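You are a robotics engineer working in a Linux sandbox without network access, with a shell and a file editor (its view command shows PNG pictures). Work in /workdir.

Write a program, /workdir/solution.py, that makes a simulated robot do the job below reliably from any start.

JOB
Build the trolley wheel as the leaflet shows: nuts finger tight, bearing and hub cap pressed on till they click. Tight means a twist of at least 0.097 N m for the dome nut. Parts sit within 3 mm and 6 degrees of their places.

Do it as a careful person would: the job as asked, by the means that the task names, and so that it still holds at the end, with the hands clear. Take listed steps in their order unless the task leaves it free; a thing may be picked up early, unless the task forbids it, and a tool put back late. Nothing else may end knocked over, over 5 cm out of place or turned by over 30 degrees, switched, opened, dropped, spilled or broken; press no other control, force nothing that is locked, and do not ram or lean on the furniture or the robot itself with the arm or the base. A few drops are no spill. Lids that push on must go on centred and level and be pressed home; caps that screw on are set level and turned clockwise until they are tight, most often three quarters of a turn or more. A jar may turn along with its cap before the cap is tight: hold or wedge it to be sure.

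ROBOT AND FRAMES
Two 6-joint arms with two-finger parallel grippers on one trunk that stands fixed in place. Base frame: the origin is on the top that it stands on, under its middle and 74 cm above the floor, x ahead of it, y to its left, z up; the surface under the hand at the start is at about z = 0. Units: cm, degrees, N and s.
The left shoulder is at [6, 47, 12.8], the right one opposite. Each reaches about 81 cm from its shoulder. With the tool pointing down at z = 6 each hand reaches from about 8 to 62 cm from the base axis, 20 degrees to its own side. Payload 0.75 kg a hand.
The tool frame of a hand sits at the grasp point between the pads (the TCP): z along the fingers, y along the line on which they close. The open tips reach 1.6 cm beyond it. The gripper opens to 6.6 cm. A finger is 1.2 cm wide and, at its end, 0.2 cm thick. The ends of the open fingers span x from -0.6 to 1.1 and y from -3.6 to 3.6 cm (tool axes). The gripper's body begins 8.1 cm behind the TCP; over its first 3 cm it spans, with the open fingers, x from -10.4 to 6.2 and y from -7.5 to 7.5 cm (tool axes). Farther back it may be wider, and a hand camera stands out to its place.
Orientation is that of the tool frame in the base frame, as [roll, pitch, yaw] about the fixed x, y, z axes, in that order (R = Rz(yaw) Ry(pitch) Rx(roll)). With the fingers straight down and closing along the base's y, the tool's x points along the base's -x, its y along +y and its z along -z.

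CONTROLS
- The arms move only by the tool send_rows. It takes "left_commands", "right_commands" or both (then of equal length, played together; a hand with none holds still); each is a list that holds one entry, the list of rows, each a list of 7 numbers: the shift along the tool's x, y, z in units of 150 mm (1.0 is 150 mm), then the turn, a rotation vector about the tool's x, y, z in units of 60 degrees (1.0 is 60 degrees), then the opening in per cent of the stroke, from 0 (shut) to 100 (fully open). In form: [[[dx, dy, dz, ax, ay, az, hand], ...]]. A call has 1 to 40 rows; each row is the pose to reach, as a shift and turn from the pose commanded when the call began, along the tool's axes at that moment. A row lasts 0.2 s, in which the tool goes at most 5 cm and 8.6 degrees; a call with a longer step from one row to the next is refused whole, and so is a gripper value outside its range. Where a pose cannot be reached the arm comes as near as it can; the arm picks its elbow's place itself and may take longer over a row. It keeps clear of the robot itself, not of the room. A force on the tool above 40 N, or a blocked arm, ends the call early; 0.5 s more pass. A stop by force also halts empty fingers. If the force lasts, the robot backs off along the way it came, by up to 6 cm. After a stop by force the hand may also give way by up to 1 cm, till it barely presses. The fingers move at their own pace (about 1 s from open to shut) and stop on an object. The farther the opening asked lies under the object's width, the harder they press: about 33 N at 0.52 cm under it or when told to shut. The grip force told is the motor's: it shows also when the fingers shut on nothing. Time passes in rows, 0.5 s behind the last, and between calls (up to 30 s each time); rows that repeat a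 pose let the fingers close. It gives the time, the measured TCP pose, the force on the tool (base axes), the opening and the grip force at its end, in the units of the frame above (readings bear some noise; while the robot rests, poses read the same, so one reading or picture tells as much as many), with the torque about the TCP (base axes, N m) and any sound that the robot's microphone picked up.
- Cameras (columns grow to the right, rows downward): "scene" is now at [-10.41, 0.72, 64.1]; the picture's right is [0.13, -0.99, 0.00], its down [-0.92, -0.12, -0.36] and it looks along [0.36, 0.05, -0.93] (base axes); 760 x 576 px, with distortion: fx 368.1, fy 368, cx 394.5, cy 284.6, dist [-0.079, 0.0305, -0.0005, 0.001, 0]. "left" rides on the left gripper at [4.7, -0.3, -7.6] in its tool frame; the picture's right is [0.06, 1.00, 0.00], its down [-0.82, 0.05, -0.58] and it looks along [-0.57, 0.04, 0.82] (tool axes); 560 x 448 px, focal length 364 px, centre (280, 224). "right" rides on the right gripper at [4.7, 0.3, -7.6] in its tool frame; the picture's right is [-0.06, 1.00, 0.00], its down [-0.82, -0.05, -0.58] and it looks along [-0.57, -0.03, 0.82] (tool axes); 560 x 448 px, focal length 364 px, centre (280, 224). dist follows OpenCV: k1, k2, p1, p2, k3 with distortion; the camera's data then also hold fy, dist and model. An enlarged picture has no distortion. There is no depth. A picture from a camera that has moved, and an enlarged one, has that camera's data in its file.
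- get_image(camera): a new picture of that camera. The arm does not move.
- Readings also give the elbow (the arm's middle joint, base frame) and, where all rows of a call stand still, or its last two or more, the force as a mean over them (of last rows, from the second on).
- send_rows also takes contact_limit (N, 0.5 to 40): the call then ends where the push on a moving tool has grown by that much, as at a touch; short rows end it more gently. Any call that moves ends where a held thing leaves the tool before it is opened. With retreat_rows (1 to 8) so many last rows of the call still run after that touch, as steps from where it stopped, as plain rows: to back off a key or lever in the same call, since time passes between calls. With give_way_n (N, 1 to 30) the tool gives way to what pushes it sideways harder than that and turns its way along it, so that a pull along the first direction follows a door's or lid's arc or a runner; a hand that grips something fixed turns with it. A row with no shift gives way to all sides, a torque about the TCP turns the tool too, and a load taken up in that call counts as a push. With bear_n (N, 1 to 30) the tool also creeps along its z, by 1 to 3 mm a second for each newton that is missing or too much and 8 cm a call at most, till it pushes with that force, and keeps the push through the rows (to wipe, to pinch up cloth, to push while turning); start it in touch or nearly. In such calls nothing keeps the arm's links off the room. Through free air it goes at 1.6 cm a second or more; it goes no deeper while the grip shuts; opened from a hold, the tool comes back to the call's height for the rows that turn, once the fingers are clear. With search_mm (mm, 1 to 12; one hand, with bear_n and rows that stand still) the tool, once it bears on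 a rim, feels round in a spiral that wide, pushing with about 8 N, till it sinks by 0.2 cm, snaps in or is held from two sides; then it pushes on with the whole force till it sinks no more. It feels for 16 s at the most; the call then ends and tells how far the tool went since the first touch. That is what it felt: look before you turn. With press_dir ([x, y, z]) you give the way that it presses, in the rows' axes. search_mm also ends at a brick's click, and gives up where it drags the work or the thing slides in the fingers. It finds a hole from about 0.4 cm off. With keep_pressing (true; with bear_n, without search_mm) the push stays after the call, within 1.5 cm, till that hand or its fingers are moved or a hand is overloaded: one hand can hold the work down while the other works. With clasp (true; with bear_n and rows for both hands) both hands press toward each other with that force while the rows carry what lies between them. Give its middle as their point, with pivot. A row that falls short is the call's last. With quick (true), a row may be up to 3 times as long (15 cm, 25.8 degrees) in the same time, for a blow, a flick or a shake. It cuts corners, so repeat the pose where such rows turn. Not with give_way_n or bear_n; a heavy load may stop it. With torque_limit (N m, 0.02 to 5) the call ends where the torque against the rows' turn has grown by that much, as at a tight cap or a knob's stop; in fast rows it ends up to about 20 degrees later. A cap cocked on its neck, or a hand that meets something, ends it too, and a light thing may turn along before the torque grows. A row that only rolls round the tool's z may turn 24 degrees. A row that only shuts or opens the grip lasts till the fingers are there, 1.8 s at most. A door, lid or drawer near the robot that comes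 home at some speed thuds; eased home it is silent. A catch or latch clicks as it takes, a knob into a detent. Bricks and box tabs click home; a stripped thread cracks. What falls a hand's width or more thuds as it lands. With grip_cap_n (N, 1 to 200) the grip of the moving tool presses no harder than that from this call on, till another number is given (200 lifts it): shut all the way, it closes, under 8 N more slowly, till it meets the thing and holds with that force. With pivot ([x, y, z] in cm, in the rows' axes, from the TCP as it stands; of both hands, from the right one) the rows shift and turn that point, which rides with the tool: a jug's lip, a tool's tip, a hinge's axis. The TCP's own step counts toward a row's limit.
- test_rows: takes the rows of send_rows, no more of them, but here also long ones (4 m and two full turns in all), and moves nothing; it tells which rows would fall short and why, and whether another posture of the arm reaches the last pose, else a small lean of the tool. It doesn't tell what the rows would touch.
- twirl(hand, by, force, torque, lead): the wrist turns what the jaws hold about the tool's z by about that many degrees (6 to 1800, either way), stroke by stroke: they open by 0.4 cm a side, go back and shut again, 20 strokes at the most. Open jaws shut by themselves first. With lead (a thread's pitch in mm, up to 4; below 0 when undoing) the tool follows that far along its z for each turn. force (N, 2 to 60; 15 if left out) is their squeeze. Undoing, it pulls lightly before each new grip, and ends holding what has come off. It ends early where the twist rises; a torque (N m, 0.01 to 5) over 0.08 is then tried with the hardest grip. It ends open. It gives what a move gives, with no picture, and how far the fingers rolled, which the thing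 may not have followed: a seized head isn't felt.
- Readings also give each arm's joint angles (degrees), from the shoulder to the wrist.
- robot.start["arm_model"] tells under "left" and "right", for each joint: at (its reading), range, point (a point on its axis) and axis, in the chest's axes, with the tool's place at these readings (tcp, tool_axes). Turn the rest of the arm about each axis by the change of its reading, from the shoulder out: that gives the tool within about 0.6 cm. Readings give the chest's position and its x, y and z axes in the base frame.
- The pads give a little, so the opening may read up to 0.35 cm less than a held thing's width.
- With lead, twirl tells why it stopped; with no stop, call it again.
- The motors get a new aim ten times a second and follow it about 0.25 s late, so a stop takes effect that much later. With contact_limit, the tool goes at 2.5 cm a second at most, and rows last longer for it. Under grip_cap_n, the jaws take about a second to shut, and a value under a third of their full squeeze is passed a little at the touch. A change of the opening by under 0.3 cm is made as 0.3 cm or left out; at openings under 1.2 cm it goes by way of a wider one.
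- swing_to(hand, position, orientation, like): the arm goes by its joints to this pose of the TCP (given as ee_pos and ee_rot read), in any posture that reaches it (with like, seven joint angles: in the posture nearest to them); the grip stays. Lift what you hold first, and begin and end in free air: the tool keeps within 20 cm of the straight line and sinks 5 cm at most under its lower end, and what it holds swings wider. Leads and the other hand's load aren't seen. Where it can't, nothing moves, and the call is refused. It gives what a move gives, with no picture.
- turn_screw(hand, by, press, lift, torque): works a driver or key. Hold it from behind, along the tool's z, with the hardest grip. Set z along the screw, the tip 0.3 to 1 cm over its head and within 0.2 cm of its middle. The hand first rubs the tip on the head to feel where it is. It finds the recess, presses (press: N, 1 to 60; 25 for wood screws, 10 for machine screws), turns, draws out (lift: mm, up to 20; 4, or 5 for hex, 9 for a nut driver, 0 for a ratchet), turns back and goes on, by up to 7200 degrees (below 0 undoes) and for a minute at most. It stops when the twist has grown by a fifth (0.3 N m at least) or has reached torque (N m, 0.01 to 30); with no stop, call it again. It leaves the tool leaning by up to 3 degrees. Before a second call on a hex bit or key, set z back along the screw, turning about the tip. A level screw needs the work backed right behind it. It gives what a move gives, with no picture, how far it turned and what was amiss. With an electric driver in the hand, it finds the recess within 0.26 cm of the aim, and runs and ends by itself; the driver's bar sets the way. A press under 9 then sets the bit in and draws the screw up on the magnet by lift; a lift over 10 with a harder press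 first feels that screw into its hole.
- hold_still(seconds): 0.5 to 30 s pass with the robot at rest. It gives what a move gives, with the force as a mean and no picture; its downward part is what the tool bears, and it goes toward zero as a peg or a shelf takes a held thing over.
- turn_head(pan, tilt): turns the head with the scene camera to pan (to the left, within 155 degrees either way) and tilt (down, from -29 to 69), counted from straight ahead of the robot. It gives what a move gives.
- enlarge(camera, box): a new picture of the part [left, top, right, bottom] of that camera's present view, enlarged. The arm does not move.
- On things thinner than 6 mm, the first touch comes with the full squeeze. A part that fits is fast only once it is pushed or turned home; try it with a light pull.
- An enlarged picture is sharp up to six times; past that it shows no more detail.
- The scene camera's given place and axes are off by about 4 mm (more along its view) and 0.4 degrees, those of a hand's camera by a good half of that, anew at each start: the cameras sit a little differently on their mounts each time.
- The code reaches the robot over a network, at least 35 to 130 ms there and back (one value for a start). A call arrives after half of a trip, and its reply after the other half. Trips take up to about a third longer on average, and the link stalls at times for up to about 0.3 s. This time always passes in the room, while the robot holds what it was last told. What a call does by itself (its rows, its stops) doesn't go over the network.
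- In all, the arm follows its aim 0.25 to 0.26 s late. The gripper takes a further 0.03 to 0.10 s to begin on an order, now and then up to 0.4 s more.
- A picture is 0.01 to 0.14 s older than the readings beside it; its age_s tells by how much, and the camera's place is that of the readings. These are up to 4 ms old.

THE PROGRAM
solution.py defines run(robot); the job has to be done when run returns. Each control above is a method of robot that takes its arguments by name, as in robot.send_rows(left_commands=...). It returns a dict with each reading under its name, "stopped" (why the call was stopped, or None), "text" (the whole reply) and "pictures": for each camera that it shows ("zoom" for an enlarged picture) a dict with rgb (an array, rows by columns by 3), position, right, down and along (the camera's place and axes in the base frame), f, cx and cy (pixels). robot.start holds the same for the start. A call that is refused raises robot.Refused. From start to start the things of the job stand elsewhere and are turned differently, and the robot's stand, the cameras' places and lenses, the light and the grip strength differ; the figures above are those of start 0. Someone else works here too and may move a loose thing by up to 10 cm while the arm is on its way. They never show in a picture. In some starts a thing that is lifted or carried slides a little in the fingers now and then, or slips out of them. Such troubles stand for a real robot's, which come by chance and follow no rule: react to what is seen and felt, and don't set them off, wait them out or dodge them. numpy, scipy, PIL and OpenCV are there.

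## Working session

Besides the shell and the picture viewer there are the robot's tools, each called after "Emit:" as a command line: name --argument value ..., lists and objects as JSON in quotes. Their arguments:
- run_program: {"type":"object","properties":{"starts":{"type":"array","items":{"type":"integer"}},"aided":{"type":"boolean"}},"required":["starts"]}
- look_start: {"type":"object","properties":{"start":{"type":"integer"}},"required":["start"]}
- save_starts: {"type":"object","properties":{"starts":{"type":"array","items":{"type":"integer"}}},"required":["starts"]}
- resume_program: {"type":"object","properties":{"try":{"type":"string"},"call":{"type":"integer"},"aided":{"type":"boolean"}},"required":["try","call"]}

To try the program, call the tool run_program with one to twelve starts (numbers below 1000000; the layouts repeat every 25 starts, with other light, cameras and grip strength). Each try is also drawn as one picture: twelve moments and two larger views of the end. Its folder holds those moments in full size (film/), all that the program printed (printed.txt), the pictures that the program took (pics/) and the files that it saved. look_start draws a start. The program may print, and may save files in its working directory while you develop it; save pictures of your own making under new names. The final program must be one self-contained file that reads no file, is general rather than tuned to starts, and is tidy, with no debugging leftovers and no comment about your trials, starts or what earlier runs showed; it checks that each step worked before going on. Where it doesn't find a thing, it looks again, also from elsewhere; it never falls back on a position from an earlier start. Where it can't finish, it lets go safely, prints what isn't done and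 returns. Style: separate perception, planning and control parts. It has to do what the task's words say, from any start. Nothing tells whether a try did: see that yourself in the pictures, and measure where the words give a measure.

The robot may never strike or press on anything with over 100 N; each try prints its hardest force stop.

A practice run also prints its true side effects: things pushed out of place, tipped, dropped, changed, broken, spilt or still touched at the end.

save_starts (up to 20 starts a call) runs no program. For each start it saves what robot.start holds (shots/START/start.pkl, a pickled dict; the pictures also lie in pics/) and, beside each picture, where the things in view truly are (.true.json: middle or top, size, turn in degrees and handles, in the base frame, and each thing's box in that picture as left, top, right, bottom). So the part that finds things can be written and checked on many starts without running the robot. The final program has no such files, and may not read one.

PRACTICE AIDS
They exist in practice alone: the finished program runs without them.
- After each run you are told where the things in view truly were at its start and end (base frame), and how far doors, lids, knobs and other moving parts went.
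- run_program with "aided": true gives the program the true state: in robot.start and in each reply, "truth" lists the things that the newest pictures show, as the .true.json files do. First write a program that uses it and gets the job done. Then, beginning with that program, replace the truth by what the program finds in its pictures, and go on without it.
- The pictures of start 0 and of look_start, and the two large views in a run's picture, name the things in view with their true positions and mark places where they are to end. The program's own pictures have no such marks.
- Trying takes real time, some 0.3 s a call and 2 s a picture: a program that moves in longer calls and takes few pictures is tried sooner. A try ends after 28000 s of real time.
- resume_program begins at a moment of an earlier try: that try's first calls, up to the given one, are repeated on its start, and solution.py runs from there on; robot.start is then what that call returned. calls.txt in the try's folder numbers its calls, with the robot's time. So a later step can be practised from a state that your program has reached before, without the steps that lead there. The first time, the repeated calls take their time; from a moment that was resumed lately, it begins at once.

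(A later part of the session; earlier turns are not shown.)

```bash
cd /workdir && cat src/j_bench.py && cat src/h_room.py
```

```text
# ======================================================================================
# Planning: looking for parts, picking them up and setting them down
# ======================================================================================
PAD = 0.3            # the middle of the finger pads lies this far along the tool's x
TYRE_WALL = 7.42     # radius of the middle of the tyre's wall
CARRY = 8.0          # height of a carried part's underside
LOOKOUTS = [(16, 20), (4, 22), (30, 20), (22, 40)]


def upright(frame, height=0.0):
    """A pose stood upright about the point at `height` on its axis."""
    return standing(apply(frame, height * UP) - height * UP, yaw_of(frame))


def nearest_yaw(yaw, wanted, symmetry):
    return wanted + wrap(yaw - wanted, symmetry) if symmetry else wanted


def grasp_of(kind, part, facing, pitch=0.0, side=0):
    """The tool's pose for gripping a part. The tyre is taken by its wall, on the tool's one `side`."""
    tool = pointing_down(part[:3, 3] + (kind.tips + 0.5 * abs(np.sin(np.radians(pitch)))) * UP, facing, pitch)
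    return tool @ pose([0 if kind is NUT else -PAD, side * TYRE_WALL, -TIP])


def opening_for(kind):
    return min(FULL_OPENING, kind.width + (0.7 if kind is STUDDED else 1.5))


def carry_height(kind):
    return CARRY + kind.tips + TIP


class Load:
    """A part in a hand. `held` is its pose in the tool's frame."""

    def __init__(self, arm, kind, held):
        self.arm, self.kind, self.held = arm, kind, held

    @property
    def pose(self):
        return self.arm.tool @ self.held


class Bench:
    """What is known of the table, and the handling of the parts on it."""

    def __init__(self, robot):
        self.robot = robot
        self.arms = [Arm(robot, side) for side in ("left", "right")]
        self.fixtures = MAST_POSTS + [(*arm.shoulder[:2], *post) for arm in self.arms for post in BASE_POSTS]
        self.loose = {TYRE: 1, OUTER: 1, NUT: 4, TUBE: 1, BEARING: 1, CAP: 1}
        self.spots = {kind: [] for kind in self.loose}
        self.wheel = None
        self.stage = STUDDED     # what the wheel looks like by now
        self.nuts = {}           # stud -> whether the nut on it is tight
        self.load = None
        self.tried = []          # the poses chosen in this step, and in its failed attempts
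        self.shunned = []

    # ---- room ----
    def arm_for(self, position):
        arm = min(self.arms, key=lambda arm: arm.reach(position))
        self.park(self.other(arm))
        return arm

    def other(self, arm):
        return self.arms[1 - self.arms.index(arm)]

    def park(self, arm):
        home = pointing_down(arm.shoulder * [1, 1, 0] + [24, 0, 22], 0)
        if np.linalg.norm(difference(home, arm.tool)[:3]) > 3:
            arm.travel(home, 16)

    def obstacles(self, leaving=None):
        """Cylinders round all that stands on the table, but for the part at `leaving`."""
        things = [(kind, spot) for kind, spots in self.spots.items() for spot in spots] + [(self.stage, self.wheel[:3, 3])]
        return self.fixtures + [post for kind, spot in things for post in kind.posts_at(spot, 0.4)
                                if leaving is None or flat_distance(spot, leaving) > 1.5]

    def choose(self, arm, options, opening, height, rise=0.0, leaving=None):
        """The cheapest of the (cost, pose, ...) options that the hand can come down to from `rise` above,
        with some room to spare."""
        posts = self.obstacles(leaving)

        def cost(option):
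            twist = wrap(facing_of(option[1]) - arm.bearing(option[1][:3, 3]))
            shunned = sum(np.abs(difference(option[1], other) * [1, 1, 1, 8, 8, 8]).max() < 1.5 for other in self.shunned)
            return option[0] + abs(twist) / 90 + 100 * (abs(twist) > 165) + shunned + crowding(option[1], opening, posts)

        for option in sorted(options, key=cost)[:50]:
            goal = option[1]
            spare = [pose(0.6 * direction(angle) + z * UP) @ goal for z in (1.5, -0.3) for angle in (0, 90, 180, 270)]
            if arm.can_follow(arm.route(raised(goal, rise), height), opening, spare):
                note("chose", cost(option), goal[:3, 3], wrap(facing_of(goal) - arm.bearing(goal[:3, 3])), tilt_of(goal))
                self.tried.append(goal)
                return option[1:]
        raise Failure("the %s hand has no room there" % arm.side)

    def free_spot(self, arm, kind, near):
        """The nearest place where a part can be set down and taken up again with the hand upright."""
        posts = self.obstacles()
        places = [place for place in TABLE if 5 < place[0] < 31 and abs(place[1]) < 47 and 24 < arm.reach(place) < 48
                  and flat_distance(place, MAST) > 21]
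        return min(places, key=lambda place: flat_distance(place, near)
                   + 20 * max(0.0, kind.posts[0][0] + 3.5 - clearance(place[None], posts)))

    # ---- looking ----
    def view(self, arm, target, distance, twist=0.0, height=14.0, angle=20.0):
        """Takes an empty hand to where its camera has a good view of a point."""
        facing = arm.bearing(target) + twist
        views = [(abs(pitch) / 20 + abs(aside) / 45, arm.viewpoint(target, facing + aside, distance, pitch, angle))
                 for aside in range(-90, 91, 30) for pitch in (0, -15, 15, -30)]
        arm.travel(self.choose(arm, views, FULL_OPENING, height)[0], height, opening=FULL_OPENING)

    def lookouts(self):
        """Yields picture takers that overlook the table: the scene camera, then the hands from several places."""
        for arm in self.arms:
            self.park(arm)
        yield lambda box=None: take_picture(self.robot, "scene", box)
        for x, y in LOOKOUTS:
            for arm in self.arms:
                target = np.array([x, y * np.sign(arm.shoulder[1]), 0])
                self.park(self.other(arm))
                try:
                    self.view(arm, target, 32, height=18)
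                except Failure:
                    continue
                yield arm.look

    def take_stock(self, look):
        """Adds the loose parts that a camera shows to those that are known."""
        wanted = {kind: count for kind, count in self.loose.items() if count}
        for kind, spots in spot_parts(look, wanted, self.fixtures + self.stage.posts_at(self.wheel[:3, 3], 0.0)).items():
            others = [old for old in self.spots[kind] if all(flat_distance(old, new) > 2.5 for new in spots)]
            self.spots[kind] = (spots + others)[:self.loose[kind]]

    def survey(self):
        for look in self.lookouts():
            self.take_stock(look)
            if all(len(self.spots[kind]) == count for kind, count in self.loose.items()):
                return

    def wheel_picture(self, arm, point, radius):
        """A picture round a point, with the nuts on the wheel and the part in the hand masked."""
        picture = arm.look_at(point, radius)
        for stud in self.nuts:
            picture.hide_part(NUT, self.wheel @ pose(STUD_PLACES[stud] + FLANGE_TOP * UP))
        if self.load and self.load.arm is arm and not self.load.kind.large:
            picture.hide_part(self.load.kind, self.load.pose)
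        return picture

    def sight(self, arm, kind, guess, spread, again=False):
        """Measures a standing part with the hand's camera, which also refines the arm's calibration.
        `again` says that the arm has just seen the same part from elsewhere."""
        picture = self.wheel_picture(arm, apply(guess, kind.height / 2 * UP), min(kind.radius, 10 if kind is TYRE else 6) + spread)
        fit = locate(picture, kind, guess, spread, 6.0 if kind.large else 0.3)
        if fit is None:
            return None
        if kind is STUDDED:
            twin = locate(picture, OUTER, fit.pose, 0.5, 2.0)
            if twin and twin.share > fit.share:
                return None
        flat = bool(kind.large and kind.symmetry)
        level = min((0.0, kind.level), key=lambda level: abs(fit.pose[2, 3] - level))
        level_fits = arm.calibration.learn(arm.angles, fit.place, level, 0.003 if flat else 0.008 if kind.large else 0.02, flat, again)
        camera = arm.tool @ arm.calibration.mount()
        seen = camera @ fit.place
        if level_fits and not kind.large:
            seen[:3, 3] = along_rays(apply(seen, kind.height * UP), camera[:3, 3], level + kind.height) - kind.height * UP
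        return seen

    def sight_wheel(self, arm, spread=3.0, again=False):
        """Measures the wheel, where it was last or else anywhere in the hand's view."""
        seen = self.sight(arm, self.stage, self.wheel, spread, again)
        if seen is None:
            for _, point in sorted(marks_in(arm.look(), self.stage.mark), key=lambda mark: flat_distance(mark[1], self.wheel[:3, 3])):
                self.wheel = standing(point * [1, 1, 0], yaw_of(self.wheel))
                seen = self.sight(arm, self.stage, self.wheel, 3.0)
                if seen is not None:
                    break
            else:
                raise WheelLost("the wheel is not where it was")
        self.wheel = standing(upright(seen, self.stage.mark.height)[:3, 3], nearest_yaw(yaw_of(seen), yaw_of(self.wheel), 90))
        return seen

    def find_wheel(self):
        """Looks for the wheel all over the table."""
        yaw = 0.0 if self.wheel is None else yaw_of(self.wheel)
        for look in self.lookouts():
            for spot in sorted(spot_parts(look, {self.stage: 2}, self.fixtures)[self.stage], key=lambda spot: abs(spot[1])):
                self.wheel = standing(spot, yaw)
                arm = self.arm_for(spot)
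                try:
                    self.view(arm, spot + 3 * UP, 26, height=18)
                    return self.sight_wheel(arm, 4.0)
                except Failure:
                    continue
        raise Failure("the %s was not found" % self.stage.name)

    def calibrate(self, arm):
        """Two views of the wheel from different sides tell how the arm's readings are off."""
        self.park(self.other(arm))
        for distance, twist in ((24, 0), (20, 45 * np.sign(arm.shoulder[1]))):
            self.view(arm, apply(self.wheel, 3 * UP), distance, twist, 18)
            self.sight_wheel(arm, again=twist != 0)

    def inspect_spots(self, kind):
        """Takes a close look at the places where a kind of part was seen, till one is there."""
        while self.spots[kind]:
            spot = max(self.spots[kind], key=lambda spot: np.hypot(spot[0], spot[1]))
            arm = self.arm_for(spot)
            guess = standing([spot[0], spot[1], kind.level])
            self.spots[kind] = [other for other in self.spots[kind] if other is not spot]
            self.view(arm, apply(guess, kind.height / 2 * UP), 17 + kind.radius)
            part = self.sight(arm, kind, guess, 4.0)
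            if part is not None:
                self.spots[kind].append(part[:3, 3])
                return arm, upright(part)
        return None

    def find(self, kind):
        """Gives a loose part's pose and the arm that has just seen it."""
        found, lookouts = self.inspect_spots(kind), self.lookouts()
        while found is None:
            look = next(lookouts, None)
            if look is None:
                raise Failure("no %s was found" % kind.name)
            self.take_stock(look)
            found = self.inspect_spots(kind)
        return found

    # ---- handling ----
    def grasps(self, arm, kind, part):
        """(cost, pose, facing, pitch, side) for the ways to grip a part."""
        if kind is NUT:
            facings = yaw_of(part) + np.arange(0, 360, 60)
        elif kind is STUDDED:
            facings = yaw_of(part) + np.arange(45, 360, 90)
        else:
            facings = arm.bearing(part[:3, 3]) + np.arange(0, 360, 20)
        pitches = (0,) if kind.large else (0, -15, 15, -30, 30)
        side = int(np.sign(arm.shoulder[1])) if kind is TYRE else 0
        return [(3 * (pitch != 0) + abs(pitch) / 30, grasp_of(kind, part, facing, pitch, side), facing, pitch, side)
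                for facing in facings for pitch in pitches]

    def grab(self, arm, kind, part):
        """Grips a part that the arm has seen, and lifts it a little."""
        opening, rise = opening_for(kind), max(3.5, kind.height - kind.tips + 2)
        grasp, facing, pitch, side = self.choose(arm, self.grasps(arm, kind, part), opening, 11, rise, part[:3, 3])
        arm.travel(raised(grasp, rise), 11, opening=FULL_OPENING if kind.large else opening + 1.0)
        seen = self.sight(arm, kind, part, 1.0, again=True)
        if seen is None or flat_distance(seen[:3, 3], part[:3, 3]) > 1.0:
            raise Failure("the %s is no longer where it was" % kind.name)
        if kind is not TYRE:
            part = standing(seen[:3, 3], nearest_yaw(yaw_of(seen), yaw_of(part), kind.symmetry))
        if not kind.large:
            facing = nearest_yaw(yaw_of(part), facing, kind.symmetry)
            part = standing(part[:3, 3], facing)
        grasp = grasp_of(kind, part, facing, pitch, side)
        arm.grip(opening)
        arm.settle(raised(grasp, rise - 2.5) if kind.large else grasp, 0.1 if kind.large else 0.06, 1.0)
        if kind.large:
            arm.move(grasp, 0.5)
        held = inverse(arm.tool) @ part
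        held[1, 3] = -side * TYRE_WALL
        arm.grip(0)
        note("grabbed", kind.name, held[:3, 3], arm.width)
        if not arm.holds(kind.width):
            raise Failure("the fingers missed the %s" % kind.name)
        self.load = Load(arm, kind, held)
        if kind in self.spots:
            self.spots[kind] = [spot for spot in self.spots[kind] if flat_distance(spot, part[:3, 3]) > 1.5]
        arm.lift(1.0 if kind is STUDDED else 3.0, 0.5, free=False)
        return self.load

    def release(self, rise):
        arm, kind, self.load = self.load.arm, self.load.kind, None
        arm.grip(min(opening_for(kind), kind.width + 0.9))
        arm.lift(rise, free=False)

    def set_down(self, spot, height):
        """Stands the load on the table."""
        load = self.load
        turned = load.arm.bearing(spot) - load.arm.bearing(load.pose[:3, 3]) if load.kind is not STUDDED else 0
        part = standing([spot[0], spot[1], 0], yaw_of(load.pose) + turned)
        load.arm.travel(raised(part, 1.0) @ inverse(load.held), height)
        load.arm.move(raised(part, -0.1) @ inverse(load.held), 0.3, free=False)
        self.release(load.kind.height - load.kind.tips + 2)

    def set_aside(self):
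        kind = self.load.kind
        spot = self.free_spot(self.load.arm, kind, self.load.pose[:3, 3])
        self.set_down(spot, carry_height(kind))
        self.spots[kind].append(spot)

    def fetch(self, kind):
        """Picks up a part with the hand upright; from a cramped place it is first moved to a free one."""
        for _ in range(3):
            arm, part = self.find(kind)
            if tilt_of(self.grab(arm, kind, part).held) < 8:
                return self.load
            self.set_aside()
        raise Failure("the %s cannot be taken with the hand upright" % kind.name)

    def clear_hands(self):
        """Sets down what is still held and parks the hands."""
        reply = self.robot.hold_still(seconds=0.5)
        for arm in self.arms:
            arm.read(reply)
            if not (self.load and self.load.arm is arm and arm.holds(self.load.kind.width)):
                self.load = None if self.load and self.load.arm is arm else self.load
                arm.grip(min(FULL_OPENING, arm.width + 0.8))
            if arm.tool[2, 3] < 13:
                arm.back_off(4)
        if self.load:
            self.park(self.other(self.load.arm))
            if self.load.kind is STUDDED:
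                self.set_down(self.wheel[:3, 3], 0.0)
            else:
                self.set_aside()
        for arm in self.arms:
            self.park(arm)


# ======================================================================================
# Planning: room for the hand
# ======================================================================================
MAST_POSTS = [(0, 0, 6.0, 0, 5.0), (0, 0, 4.7, 0, 10.0)] + [(2 - 0.3 * z, 0, 3.8, z - 3, z + 3) for z in range(12, 45, 5)]
BASE_POSTS = [(10.5, 0, 2.0), (6.5, 0, 15.0)]


def hand_points(opening):
    """Points on the outside of the hand and on the camera's line of sight, in the tool's frame."""
    points = [(1.5, 0, -1.5), (3.0, 0, -4.5)]
    for z, back, front, thick in ((TIP, -0.2, 0.8, 0.2), (0.5, -0.5, 1.1, 0.7), (-0.6, -0.9, 1.4, 1.15),
                                  (-2.0, -1.4, 1.8, 1.8), (-4.1, -2.2, 2.3, 2.7)):
        points += [(x, side * (opening / 2 + y), z) for x in (back, front) for y in (0, thick) for side in (-1, 1)]
    for z in (-7.6, -11.0):
        points += [(x, y, z) for x in (-3, 3) for y in (-7.5, -4, 0, 4, 7.5)]
        points += [(x, y, z) for x in (-10.4, -7, 6.2) for y in (-2, 2)]
    return np.r_[points, 4.5 * spokes(8) - 15 * UP, 4.5 * spokes(8) - 20 * UP]


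def crowding(tool, opening, posts):
    """A cost for how far the hand reaches into things, or towards where the leaflet may stand."""
    points = apply(tool, hand_points(opening))
    ahead = (points[:, 0] - 33 - 0.3 * points[:, 2])[np.abs(points[:, 1]) < 37]
    return 10 * max(0.0, -clearance(points, posts)) + 0.5 * ahead.max(initial=0.0)
```

```bash
cd /workdir && cat src/c_parts.py src/d_find.py src/e_hand.py
```

```text
# ======================================================================================
# Perception: the parts' shapes. Each part's frame is at the middle of its underside.
# ======================================================================================
RIM_FACE = 2.6
FLANGE_TOP, POCKET_FLOOR, STUD_TOP, BOSS_TOP = 5.2, 5.8, 6.0, 6.6
STUD_PLACES = [3.9 * direction(90 * k) for k in range(4)]
HOLE_PLACES = [3.3 * direction(90 * k + 45) for k in range(4)]


def seen_past(points, eye, radius, height):
    """Which points show through a round opening at `height`."""
    crossing = along_rays(points, eye, height)
    return (np.hypot(crossing[:, 0], crossing[:, 1]) < radius) | (points[:, 2] > height)


def studded_edges(eye):
    edges = [circle(place + 2.5 * UP, 0.86, "R", 1) for place in HOLE_PLACES]
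    edges.append(circle(2.5 * UP, 0.75, "R", 1))
    edges += [circle(place + STUD_TOP * UP, 0.29, "grey", 0, 12, 0.3) for place in STUD_PLACES]
    edges.append(outline(eye, [(5.8, 0.1), (5.8, 0.75), (4.75, 2.35), (4.5, 2.6)], "red", -1, weight=0.5))
    return edges


def tyred_edges(eye):
    """The studded half as it shows inside the tyre."""
    edges = [edge.only(seen_past(edge.points, eye, TYRE_BORE - 0.1, TYRE_BEAD)) for edge in studded_edges(eye)[:-1]]
    drum = circle(2.35 * UP, 4.75, "red", -1, 64, 0.5)
    bead = circle(TYRE_BEAD * UP, TYRE_BORE, "red", -1, 64, 0.1)
    return edges + [drum.only(seen_past(drum.points, eye, TYRE_BORE - 0.1, TYRE_BEAD) & (drum.outward @ eye < 0)),
                    bead.only(bead.outward @ eye > TYRE_BORE + 0.1 * eye[2])]


def outer_edges(eye):
    edges = [circle(place + RIM_FACE * UP, 0.85, "R", 1) for place in HOLE_PLACES]
    edges += [circle(place + RIM_FACE * UP, 0.435, "R", 1, 20) for place in STUD_PLACES]
    edges.append(outline(eye, [(5.8, 1.8), (5.8, 2.42), (5.58, 2.6)], "red", -1))
    return edges


def joined_edges(eye):
    """The outer half as it shows on the wheel, in the wheel's frame."""
    edges = [circle(place + FLANGE_TOP * UP, 0.85, "R", 1) for place in HOLE_PLACES]
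    for place in STUD_PLACES:
        tip = circle(place + STUD_TOP * UP, 0.29, "red", 1, 16)
        edges.append(tip.only(tip.outward @ (eye - place) < 1.5))
    return edges + [circle(BOSS_TOP * UP, 1.3, "red", 1, 32, 0.5),
                    outline(eye, [(5.8, 4.4), (5.8, 5.02), (5.58, FLANGE_TOP)], "red", -1)]


TYRE_BORE, TYRE_BEAD = 4.87, 4.15
TYRE_TREAD = [(8.8, 0.33), (9.45, 0.8), (9.8, 1.3), (9.97, 2.0), (9.97, 3.0), (9.8, 3.7), (9.45, 4.2), (8.8, 4.67),
              (7.8, 4.98)]


def tyre_edges(eye):
    far, near = (circle(TYRE_BEAD * UP, TYRE_BORE, *looks, 72) for looks in (("log", 1), ("colour", -1)))
    bottom = circle(0.85 * UP, TYRE_BORE, "colour", -1, 72)
    wall_seen = far.outward @ eye < TYRE_BORE
    return [far.only(wall_seen), near.only(~wall_seen), bottom.only(seen_past(bottom.points, eye, TYRE_BORE, TYRE_BEAD)),
            outline(eye, TYRE_TREAD, "blue", 1, 144)]


NUT_FLATS, NUT_HEX, NUT_HEIGHT = 1.3, 0.9, 1.75
DOME_CENTRE, DOME_RADIUS = 1.15 * UP, 0.58


def nut_edges(eye):
    corners = [NUT_FLATS / np.sqrt(3) * direction(60 * k) for k in range(7)]
    faces = [direction(60 * k + 30) for k in range(6)]
    shown = [face @ eye > NUT_FLATS / 2 + 0.05 * eye[2] for face in faces]
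    edges = []
    for k, face in enumerate(faces):
        top = segment(corners[k] + NUT_HEX * UP, corners[k + 1] + NUT_HEX * UP, face, "grey", -1, 8)
        ray = (eye - top.points) / np.linalg.norm(eye - top.points, axis=1, keepdims=True)
        beside_dome = np.linalg.norm(np.cross(DOME_CENTRE - top.points, ray), axis=1) > DOME_RADIUS + 0.02
        edges.append(top.only(beside_dome | shown[k]))
        if shown[k]:
            edges.append(segment(corners[k], corners[k + 1], face, "log", 0, 8))
        if shown[k] or shown[k - 1]:
            edges.append(segment(corners[k] + 0.1 * UP, corners[k] + 0.85 * UP, np.cross(UP, eye), "log", 0, 4, 0.5))
    return edges


def nut_top_edges(eye):
    """The corners and the dome of a nut whose flats are covered or mirror what is round them."""
    across = np.cross(UP, eye) / np.linalg.norm(np.cross(UP, eye))
    out = spokes(40) @ np.array([across, np.cross(eye - DOME_CENTRE, across) / np.linalg.norm(eye - DOME_CENTRE), UP])
    dome = Edge(DOME_CENTRE + DOME_RADIUS * out, np.cross(eye - DOME_CENTRE, out), out, "log", 0, 0.5)
    corners = [edge for edge in nut_edges(eye) if edge.channel == "grey"]
    return corners + [dome.only(dome.points[:, 2] > DOME_CENTRE[2])]


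BEARING_WIDTH, BEARING_HEIGHT = 2.6, 0.8


def bearing_edges(eye):
    top = BEARING_HEIGHT * UP
    return [circle(top, 1.22, "R", -1, 40, 0.3), circle(top, 1.1, "R", 1, 40), circle(top, 0.75, "R", -1, 32),
            circle(top, 0.51, "R", 1, 24, 0.3)]


CAP_WIDTH, CAP_HEIGHT = 4.0, 1.4


def cap_edges(eye):
    hole = circle(CAP_HEIGHT * UP, 0.55, "R", 1, 32)
    return [outline(eye, [(2.01, 0.0), (2.01, 1.2), (1.82, 1.4)], "yellow", -1, 64), hole]


TUBE_WIDTH, TUBE_LENGTH = 1.4, 4.8


def tube_top_edges(eye):
    return [circle(TUBE_LENGTH * UP, 0.52, "grey", 1, 32), circle(TUBE_LENGTH * UP, 0.635, "grey", -1, 32, 0.2)]


def tube_edges(eye):
    edges = tube_top_edges(eye)
    for side in (-1, 1):
        out = direction(heading(eye) + side * np.degrees(np.arccos(0.7 / max(np.hypot(eye[0], eye[1]), 0.8))))
        edges.append(segment(0.7 * out + 0.2 * UP, 0.7 * out + 4.4 * UP, out, "log", 0, 16, 0.5))
    foot = circle(0.05 * UP, 0.7, "log", 0, 32, 0.5)
    return edges + [foot.only(foot.outward @ eye > 0.7)]


class Mark:
    """How a part looks from above: a channel's level, from 0 to 1, within each of several radii round its
    axis, at some height over the table. None is any level. `least` is the correlation that it takes."""

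    def __init__(self, channel, height, least, rings):
        self.channel, self.height, self.least, self.step = channel, height, least, rings[0][0] / 22
        distance = self.step * np.hypot(*np.mgrid[-22:23, -22:23])
        self.template = np.full(distance.shape, np.nan, np.float32)
        for radius, level in rings:
            self.template[distance < radius] = level


RIM_RINGS = [(7.3, 0), (6.3, None), (5.3, 1), (4.3, None), (2.3, 1), (1.0, None)]
TYRE_RINGS = [(12.5, 1), (10.7, None), (9.3, 0), (5.2, None)]


class Kind:
    """A kind of part. `level` is the height of its underside before it is picked up, `posts` are the
    (radius, top) of cylinders that enclose it, and `grain` is the size of its finest edges.
    It is gripped where it is `width` wide, with the fingertips `tips` above its underside."""

    def __init__(self, name, edges, mark, posts, grain, symmetry=0, width=0.0, tips=0.0, level=0.0, good=0.5):
        self.name, self.edges, self.mark, self.posts, self.grain = name, edges, mark, posts, grain
        self.symmetry, self.width, self.tips, self.level, self.good = symmetry, width, tips, level, good
        self.radius, self.height = np.max(posts, 0)
        self.large = self.radius > 5

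    def posts_at(self, position, margin):
        return [(position[0], position[1], radius + margin, -5.0, self.level + top + 0.2) for radius, top in self.posts]


STUDDED = Kind("studded half", studded_edges, Mark("red", 2.6, 0.75, RIM_RINGS),
               [(5.8, 2.6), (4.3, 6.0)], 0.15, 90, width=4.9, tips=1.9)
TYRE = Kind("tyre", tyre_edges, Mark("blue", 4.0, 0.7, TYRE_RINGS + [(2.5, 1)]),
            [(10.0, 4.0), (9.0, 5.0)], 0.25, width=5.15, tips=2.3, good=0.35)
OUTER = Kind("outer half", outer_edges, STUDDED.mark, [(5.8, 2.6), (1.7, 4.0)], 0.15, 90, width=3.4, tips=2.9)
NUT = Kind("dome nut", nut_edges, Mark("R", 1.35, 0.6, [(1.6, 0), (0.9, None), (0.45, 1)]),
           [(0.75, NUT_HEIGHT)], 0.04, 60, width=NUT_FLATS, tips=0.27, good=0.4)
TUBE = Kind("spacer tube", tube_edges, Mark("R", 5.8, 0.6, [(1.0, 0.35), (0.7, 1), (0.52, 0)]),
            [(0.7, TUBE_LENGTH), (3.5, 0.0)], 0.04, width=TUBE_WIDTH, tips=3.6, level=1.0)
BEARING = Kind("bearing", bearing_edges, Mark("R", 0.8, 0.6, [(1.7, 0.2), (1.3, 1), (1.1, 0), (0.75, 1), (0.51, 0)]),
               [(1.3, BEARING_HEIGHT)], 0.04, width=BEARING_WIDTH, tips=0.35)
CAP = Kind("hub cap", cap_edges, Mark("yellow", 1.4, 0.72, [(3.2, 0), (2.3, None), (1.8, 1), (0.7, None), (0.45, 0)]),
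           [(2.0, CAP_HEIGHT)], 0.08, width=CAP_WIDTH, tips=0.45)
TYRED = Kind("wheel", tyred_edges, Mark("red", 3.5, 0.7, [(9.0, 0), (6.5, None), (2.6, 1)]),
             TYRE.posts + [(4.3, 6.0)], 0.15, 90)
JOINED = Kind("wheel", joined_edges, Mark("red", FLANGE_TOP, 0.7, RIM_RINGS[:4]), TYRE.posts + [(4.7, 8.0)], 0.15, 90)

# What shows of a small part on the wheel, and how high on the part that is.
TOPS = {NUT: (nut_top_edges, 1.0), TUBE: (tube_top_edges, TUBE_LENGTH), BEARING: (bearing_edges, BEARING_HEIGHT),
        CAP: (cap_edges, CAP_HEIGHT)}


# ======================================================================================
# Perception: finding parts
# ======================================================================================
TABLE = np.array([(x, y, 0.0) for x in range(-10, 45, 2) for y in range(-54, 55, 2)])


def correlate(view, seen, template):
    """How well a template (NaN: any value) matches the seen part of a view, at each place."""
    used = np.isfinite(template).astype(np.float32)
    pattern = np.nan_to_num(template)
    seen = seen.astype(np.float32)
    view = (view - view.mean()) * seen

    def slide(image, kernel):
        return cv2.filter2D(image, -1, kernel, borderType=cv2.BORDER_CONSTANT)

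    count = np.maximum(slide(seen, used), 1)
    view_sum, pattern_sum = slide(view, used), slide(seen, pattern)
    view_spread = np.maximum(slide(view * view, used) - view_sum ** 2 / count, 0) + 50 * count
    pattern_spread = np.maximum(slide(seen, pattern * pattern) - pattern_sum ** 2 / count, 0) + 1e-3 * count
    score = (slide(view, pattern) - view_sum * pattern_sum / count) / np.sqrt(view_spread * pattern_spread)
    return score * (count > 0.7 * used.sum())


def marks_in(picture, mark):
    """(score, point) for the places over the table where a picture shows a mark."""
    area = TABLE[picture.shows(picture.pixels(TABLE + mark.height * UP))]
    if not len(area):
        return []
    x, y = np.meshgrid(*(np.arange(low - 3, high + 3, mark.step) for low, high in zip(area.min(0)[:2], area.max(0)[:2])))
    grid = np.stack([x, y, np.full_like(x, mark.height)], -1)
    pixels = picture.pixels(grid)
    score = correlate(sample(picture.channel(mark.channel), pixels), picture.shows(pixels), mark.template)
    peaks = (score > mark.least) & (score == cv2.dilate(score, np.ones(mark.template.shape, np.uint8)))
    return list(zip(score[peaks], grid[peaks]))


def tiles_of(picture):
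    """Overlapping boxes of a picture that, enlarged, show the table finely enough for the small parts."""
    area = TABLE[picture.shows(picture.pixels(TABLE))]
    if not len(area):
        return []
    pixels, whole = picture.pixels(area), np.array([picture.width, picture.height])
    distance = np.median(np.linalg.norm(area - picture.camera[:3, 3], axis=1))
    size = whole / np.clip(distance / picture.focal[0] / 0.05, 1.5, 6)
    cells = np.unique((pixels - pixels.min(0)) // (0.8 * size), axis=0)
    middles = np.clip(pixels.min(0) + (cells + 0.5) * 0.8 * size, size / 2, whole - size / 2)
    return [[int(value) for value in np.r_[middle - size / 2, middle + size / 2]] for middle in middles]


def spot_parts(look, wanted, posts):
    """Where parts seem to stand in a camera's view, the likeliest first. `look` takes a picture of a box or of
    the whole, `wanted` tells how many of each kind are sought, and what lies on `posts` is passed over."""
    whole = look()
    tiles = [] if all(kind.large for kind in wanted) else [look(box) for box in tiles_of(whole)]
    posts, spots = list(posts), {kind: [] for kind in wanted}
    for kind in sorted(wanted, key=lambda kind: -kind.mark.step if kind is not NUT else 0):
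        marks = [mark for picture in ([whole] if kind.large else tiles) for mark in marks_in(picture, kind.mark)]
        for score, point in sorted(marks, key=lambda mark: -mark[0]):
            ray = along_rays(point, whole.camera[:3, 3], np.arange(0, 7, 0.5)[:, None])
            if len(spots[kind]) < wanted[kind] and clearance(point[None] if kind.large else ray, posts) > 0:
                note("spotted", kind.name, score, point)
                spots[kind].append(point * [1, 1, 0])
                posts += kind.posts_at(point, 0.8)
    keep(picture=whole, tag="survey")
    return spots


def locate(picture, kind, guess, spread, tilt=0.3):
    """Fits a part that is within `spread` cm and `tilt` degrees of the pose `guess`. Gives None if it is not there."""
    starts = [(guess, spread if kind.large else 0.4)]
    if not kind.large:
        starts += [(standing(point * [1, 1, 0] + kind.level * UP), 0.4) for _, point in marks_in(picture, kind.mark)
                   if flat_distance(point, guess[:3, 3]) < spread]
    sizes = (0.94, 1, 1.06) if 0.06 * kind.radius > kind.grain else (1,)
    yaws, fits = np.arange(0, max(kind.symmetry, 1), 6), []
    for start, reach in starts:
        place = inverse(picture.camera) @ start
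        leeway = (0.5, 0.5, 0.12 * place[2, 3], tilt, tilt, 6 if kind.symmetry else 0.01)
        for rough in sweep_edges(picture, place, kind.edges, (reach, reach), kind.grain, yaws, sizes)[:3]:
            fits += [fit_edges(picture, rough, kind.edges, leeway, 2.5 * kind.grain, tolerance) for tolerance in (0.25, 0.6)]
    fit = max(fits, key=lambda fit: fit.count)
    note("locate", kind.name, fit.share, fit.count, fit.pose[:3, 3], yaw_of(fit.pose), tilt_of(fit.pose))
    keep(picture=picture, tag=kind.name, kind=kind.edges.__name__, guess=guess, place=fit.place, spread=spread, tilt=tilt)
    return fit if fit.share > kind.good and fit.count > 20 else None


def refine(picture, kind, guess):
    """Fits a large part that is within a few millimetres of the pose `guess`. Gives None if it is not there."""
    place = inverse(picture.camera) @ guess
    starts = [place] + sweep_edges(picture, place, kind.edges, (0.6, 0.6), kind.grain / 2)
    fit = max((fit_edges(picture, start, kind.edges, (0.3, 0.3, 0.1, 0.3, 0.3, 0.7), 0.3, tolerance)
               for start in starts for tolerance in (0.25, 0.6)), key=lambda fit: fit.count)
    note("refine", fit.share, fit.count, difference(fit.pose, guess) * [1, 1, 1, 57, 57, 57])
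    keep(picture=picture, tag="closely", kind=kind.edges.__name__, guess=guess, place=fit.place)
    return fit if fit.share > 0.35 and fit.count > 20 else None


def locate_held(picture, kind, guess):
    """Fits a small part that the fingers hold along its y, so that it can only have slid or tipped in its x-z plane."""
    edges = nut_top_edges if kind is NUT else kind.edges
    rough, = sweep_edges(picture, inverse(picture.camera) @ guess, edges, (0.06, 0.6), kind.grain / 2)
    fit = fit_edges(picture, rough, edges, (0.2, 0.02, 0.05, 0.2, 0.2 if kind is NUT else 4.0, 0.1), 2 * kind.grain)
    note("locate held", kind.name, fit.share, fit.count, difference(inverse(guess) @ fit.pose, np.eye(4)) * [1, 1, 1, 57, 57, 57])
    keep(picture=picture, tag="held " + kind.name, kind=edges.__name__, guess=guess, place=fit.place)
    return fit if fit.share > 0.4 else None


def height_over_seat(picture, kind, seat, most):
    """How far a small part stands over its seat, up to `most`; None if it is not on the seat's axis."""
    edges, top = TOPS[kind]
    eye = picture.camera[:3, 3]
    place = inverse(picture.camera) @ raised(seat, most / 2)
    rough = sweep_edges(picture, place, edges, (0.15 + 0.15 * most, 0.15 + 0.35 * most), kind.grain,
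                        np.arange(0, kind.symmetry + 1, 6))
    fit = max((fit_edges(picture, each, edges, (0.3, 0.3, 0.5, 0.3, 0.3, 6 if kind.symmetry else 0.01), 2.5 * kind.grain)
               for each in rough[:3]), key=lambda fit: fit.count)
    heights = np.arange(-0.6, most + 0.6, 0.02)
    ray = along_rays(apply(fit.pose, top * UP), eye, seat[2, 3] + top + heights[:, None])
    aside = np.linalg.norm(ray[:, :2] - seat[:2, 3], axis=1)
    note("height", kind.name, fit.share, fit.count, heights[aside.argmin()], aside.min())
    keep(picture=picture, tag="seated " + kind.name, kind=edges.__name__, guess=seat, place=fit.place)
    return heights[aside.argmin()] if fit.share > 0.4 and aside.min() < 0.2 else None


def covered_share(picture, wheel, stud):
    """The share of a nut's top at this stud that is not the red of the flange behind it; None if it is not in view."""
    eye = apply(inverse(wheel), picture.camera[:3, 3])
    points = STUD_PLACES[stud] + 6.5 * UP + np.concatenate([radius * spokes(24) for radius in (0.15, 0.3, 0.45)])
    plain = [clearance(along_rays(point, eye, np.array([[5.3], [5.6], [6.0]])), [(*STUD_PLACES[stud][:2], 0.5, 0, 7)]) > 0
             and clearance(along_rays(point[None], eye, FLANGE_TOP), [(*place[:2], 1.0, 0, 7) for place in HOLE_PLACES]) > 0
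             and np.hypot(*along_rays(point, eye, FLANGE_TOP)[:2]) < 5.6 for point in points]
    pixels = picture.pixels(apply(wheel, points))
    pixels = pixels[picture.shows(pixels) & plain]
    if len(pixels) < 8:
        return None
    red = picture.channel("red")
    flange = np.percentile(sample(red, picture.pixels(apply(wheel, 5.1 * spokes(48) + FLANGE_TOP * UP))), 75)
    return float(np.mean(sample(red, pixels) < 0.5 * flange))


# ======================================================================================
# Perception: where a hand and its camera truly are
# ======================================================================================
def finger_edges(width, tips):
    """The fingers' silhouette in the tool's frame, as the hand's camera sees it."""
    edges = []
    for side in (-1, 1):
        mirror, shift, inward = np.array([1, side, 1]), np.array([0, width / 2, 0]), [0, -side, 0]
        lines = [((0.973, 0.292, 1.4), (1.376, 1.149, -0.6), [1, 0, 0], 14),
                 ((-0.139, 0.031, 1.3), (-1.707, 0.466, -3.0), inward, 28)]
        if tips:
            lines.append(((0.72, 0.011, 1.597), (-0.1, 0.002, 1.557), inward, 10))
        edges += [segment((start + shift) * mirror, (end + shift) * mirror, out, "log", 1, count)
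                  for start, end, out, count in lines]
    return edges


def fit_fingers(picture, mount, width):
    """The tool's pose in the camera's frame, from a picture of the open fingers."""
    leeway = (0.25, 0.25, 0.3, 0.2, 0.2, 0.2)
    rough = fit_edges(picture, inverse(mount), lambda eye: finger_edges(width, False), leeway, 0.6)
    return fit_edges(picture, rough.place, lambda eye: finger_edges(width, True), leeway, 0.1)


def hide_fingers(picture, mount, width):
    finger = [(1.0, -0.08, 1.7), (-0.3, -0.08, 1.7), (1.05, 0.35, 1.6), (2.25, 2.7, -4.1), (-2.7, 0.55, -5.5),
              (-2.7, 6.0, -5.5)]
    carriage = [(2.7, 0.2, -4.2), (2.7, 9.0, -4.2), (0.5, 0.2, -6.0), (0.5, 9.0, -6.0)]
    for side in (-1, 1):
        for body in (finger, carriage):
            picture.hide(apply(inverse(mount), (np.array(body) + [0, width / 2, 0]) * [1, side, 1]))


class Calibration:
    """A Kalman filter for what the readings of an arm leave out. It learns from parts that stand
    upright at a known height, and from one part being seen again at the same spot."""

    OFFSET, SAG, LEVEL, MOUNT, SPOT = slice(0, 6), slice(6, 12), 12, slice(13, 19), slice(19, 22)

    def __init__(self, chain, mount):
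        self.chain, self.given_mount = chain, mount
        self.state = np.zeros(22)
        self.spread = np.diag(np.r_[np.radians([0.8, 1.2, 1.2, 2, 2, 1.5]), np.radians([0, 1, 1, 0, 1, 0]), 0.15,
                                    0.04, 0.03, 0.05, np.radians([0.2] * 3), 0, 0, 0] ** 2)
        self.drift = np.diag(np.r_[np.radians([0.02, 0.03, 0.03, 0.05, 0.05, 0.03]), np.zeros(6), 0.015,
                                   np.zeros(9)] ** 2)

    def offsets(self, angles, state):
        tool, points, axes = self.chain.frames(angles)
        levers = (np.cross((tool[:3, 3] + points[4]) / 2 - points, -UP) * axes).sum(1) / 50
        return state[self.OFFSET] + state[self.SAG] * levers

    def tool(self, angles, state=None):
        state = self.state if state is None else state
        return raised(self.chain.forward(angles + self.offsets(angles, state)), state[self.LEVEL])

    def mount(self, state=None):
        return nudge((self.state if state is None else state)[self.MOUNT]) @ self.given_mount

    def angles_for(self, goal, near):
        """The readings at which the tool truly is at `goal`, or None."""
        angles = self.chain.solve(raised(goal, -self.state[self.LEVEL]), near)
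        return None if angles is None else angles - self.offsets(angles, self.state)

    def learn(self, angles, place, level, depth_error, flat, again):
        """Takes in a part seen at `place` (camera frame) whose underside is at height `level`.
        `flat` says that the fit also tells tilt and yaw; `again` that it was the last part seen."""

        def misses(state):
            part = self.tool(angles, state) @ self.mount(state) @ place
            x, y, yaw = state[self.SPOT]
            return np.r_[part[:3, 3] - [x, y, level], part[:2, 2], np.radians(wrap(yaw_of(part) - np.degrees(yaw), 90))]

        camera = self.tool(angles) @ self.mount()
        part = camera @ place
        if not again or np.linalg.norm(misses(self.state)[:2]) > 1.5:
            self.state[self.SPOT] = [part[0, 3], part[1, 3], np.radians(yaw_of(part))]
            self.spread[self.SPOT, :] = self.spread[:, self.SPOT] = 0
            self.spread[self.SPOT, self.SPOT] = np.diag([25.0, 25.0, 1.0])
        self.spread += self.drift
        ray = (part[:3, 3] - camera[:3, 3]) * depth_error
        noise = np.diag(np.r_[[0.025] * 3, np.radians([0.25] * 3) if flat else [1e3] * 3] ** 2)
        noise[:3, :3] += np.outer(ray, ray)
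        miss = misses(self.state)
        slope = np.stack([(misses(self.state + 1e-5 * axis) - miss) / 1e-5 for axis in np.eye(22)], 1)
        weight = np.linalg.inv(slope @ self.spread @ slope.T + noise)
        surprise = float(miss @ weight @ miss)
        note("learn", miss[:3], np.degrees(miss[3:]), round(surprise, 1))
        if surprise > 40:
            return again and self.learn(angles, place, level, depth_error, flat, False)
        gain = self.spread @ slope.T @ weight
        self.state -= gain @ miss
        self.spread -= gain @ slope @ self.spread
        return True
```

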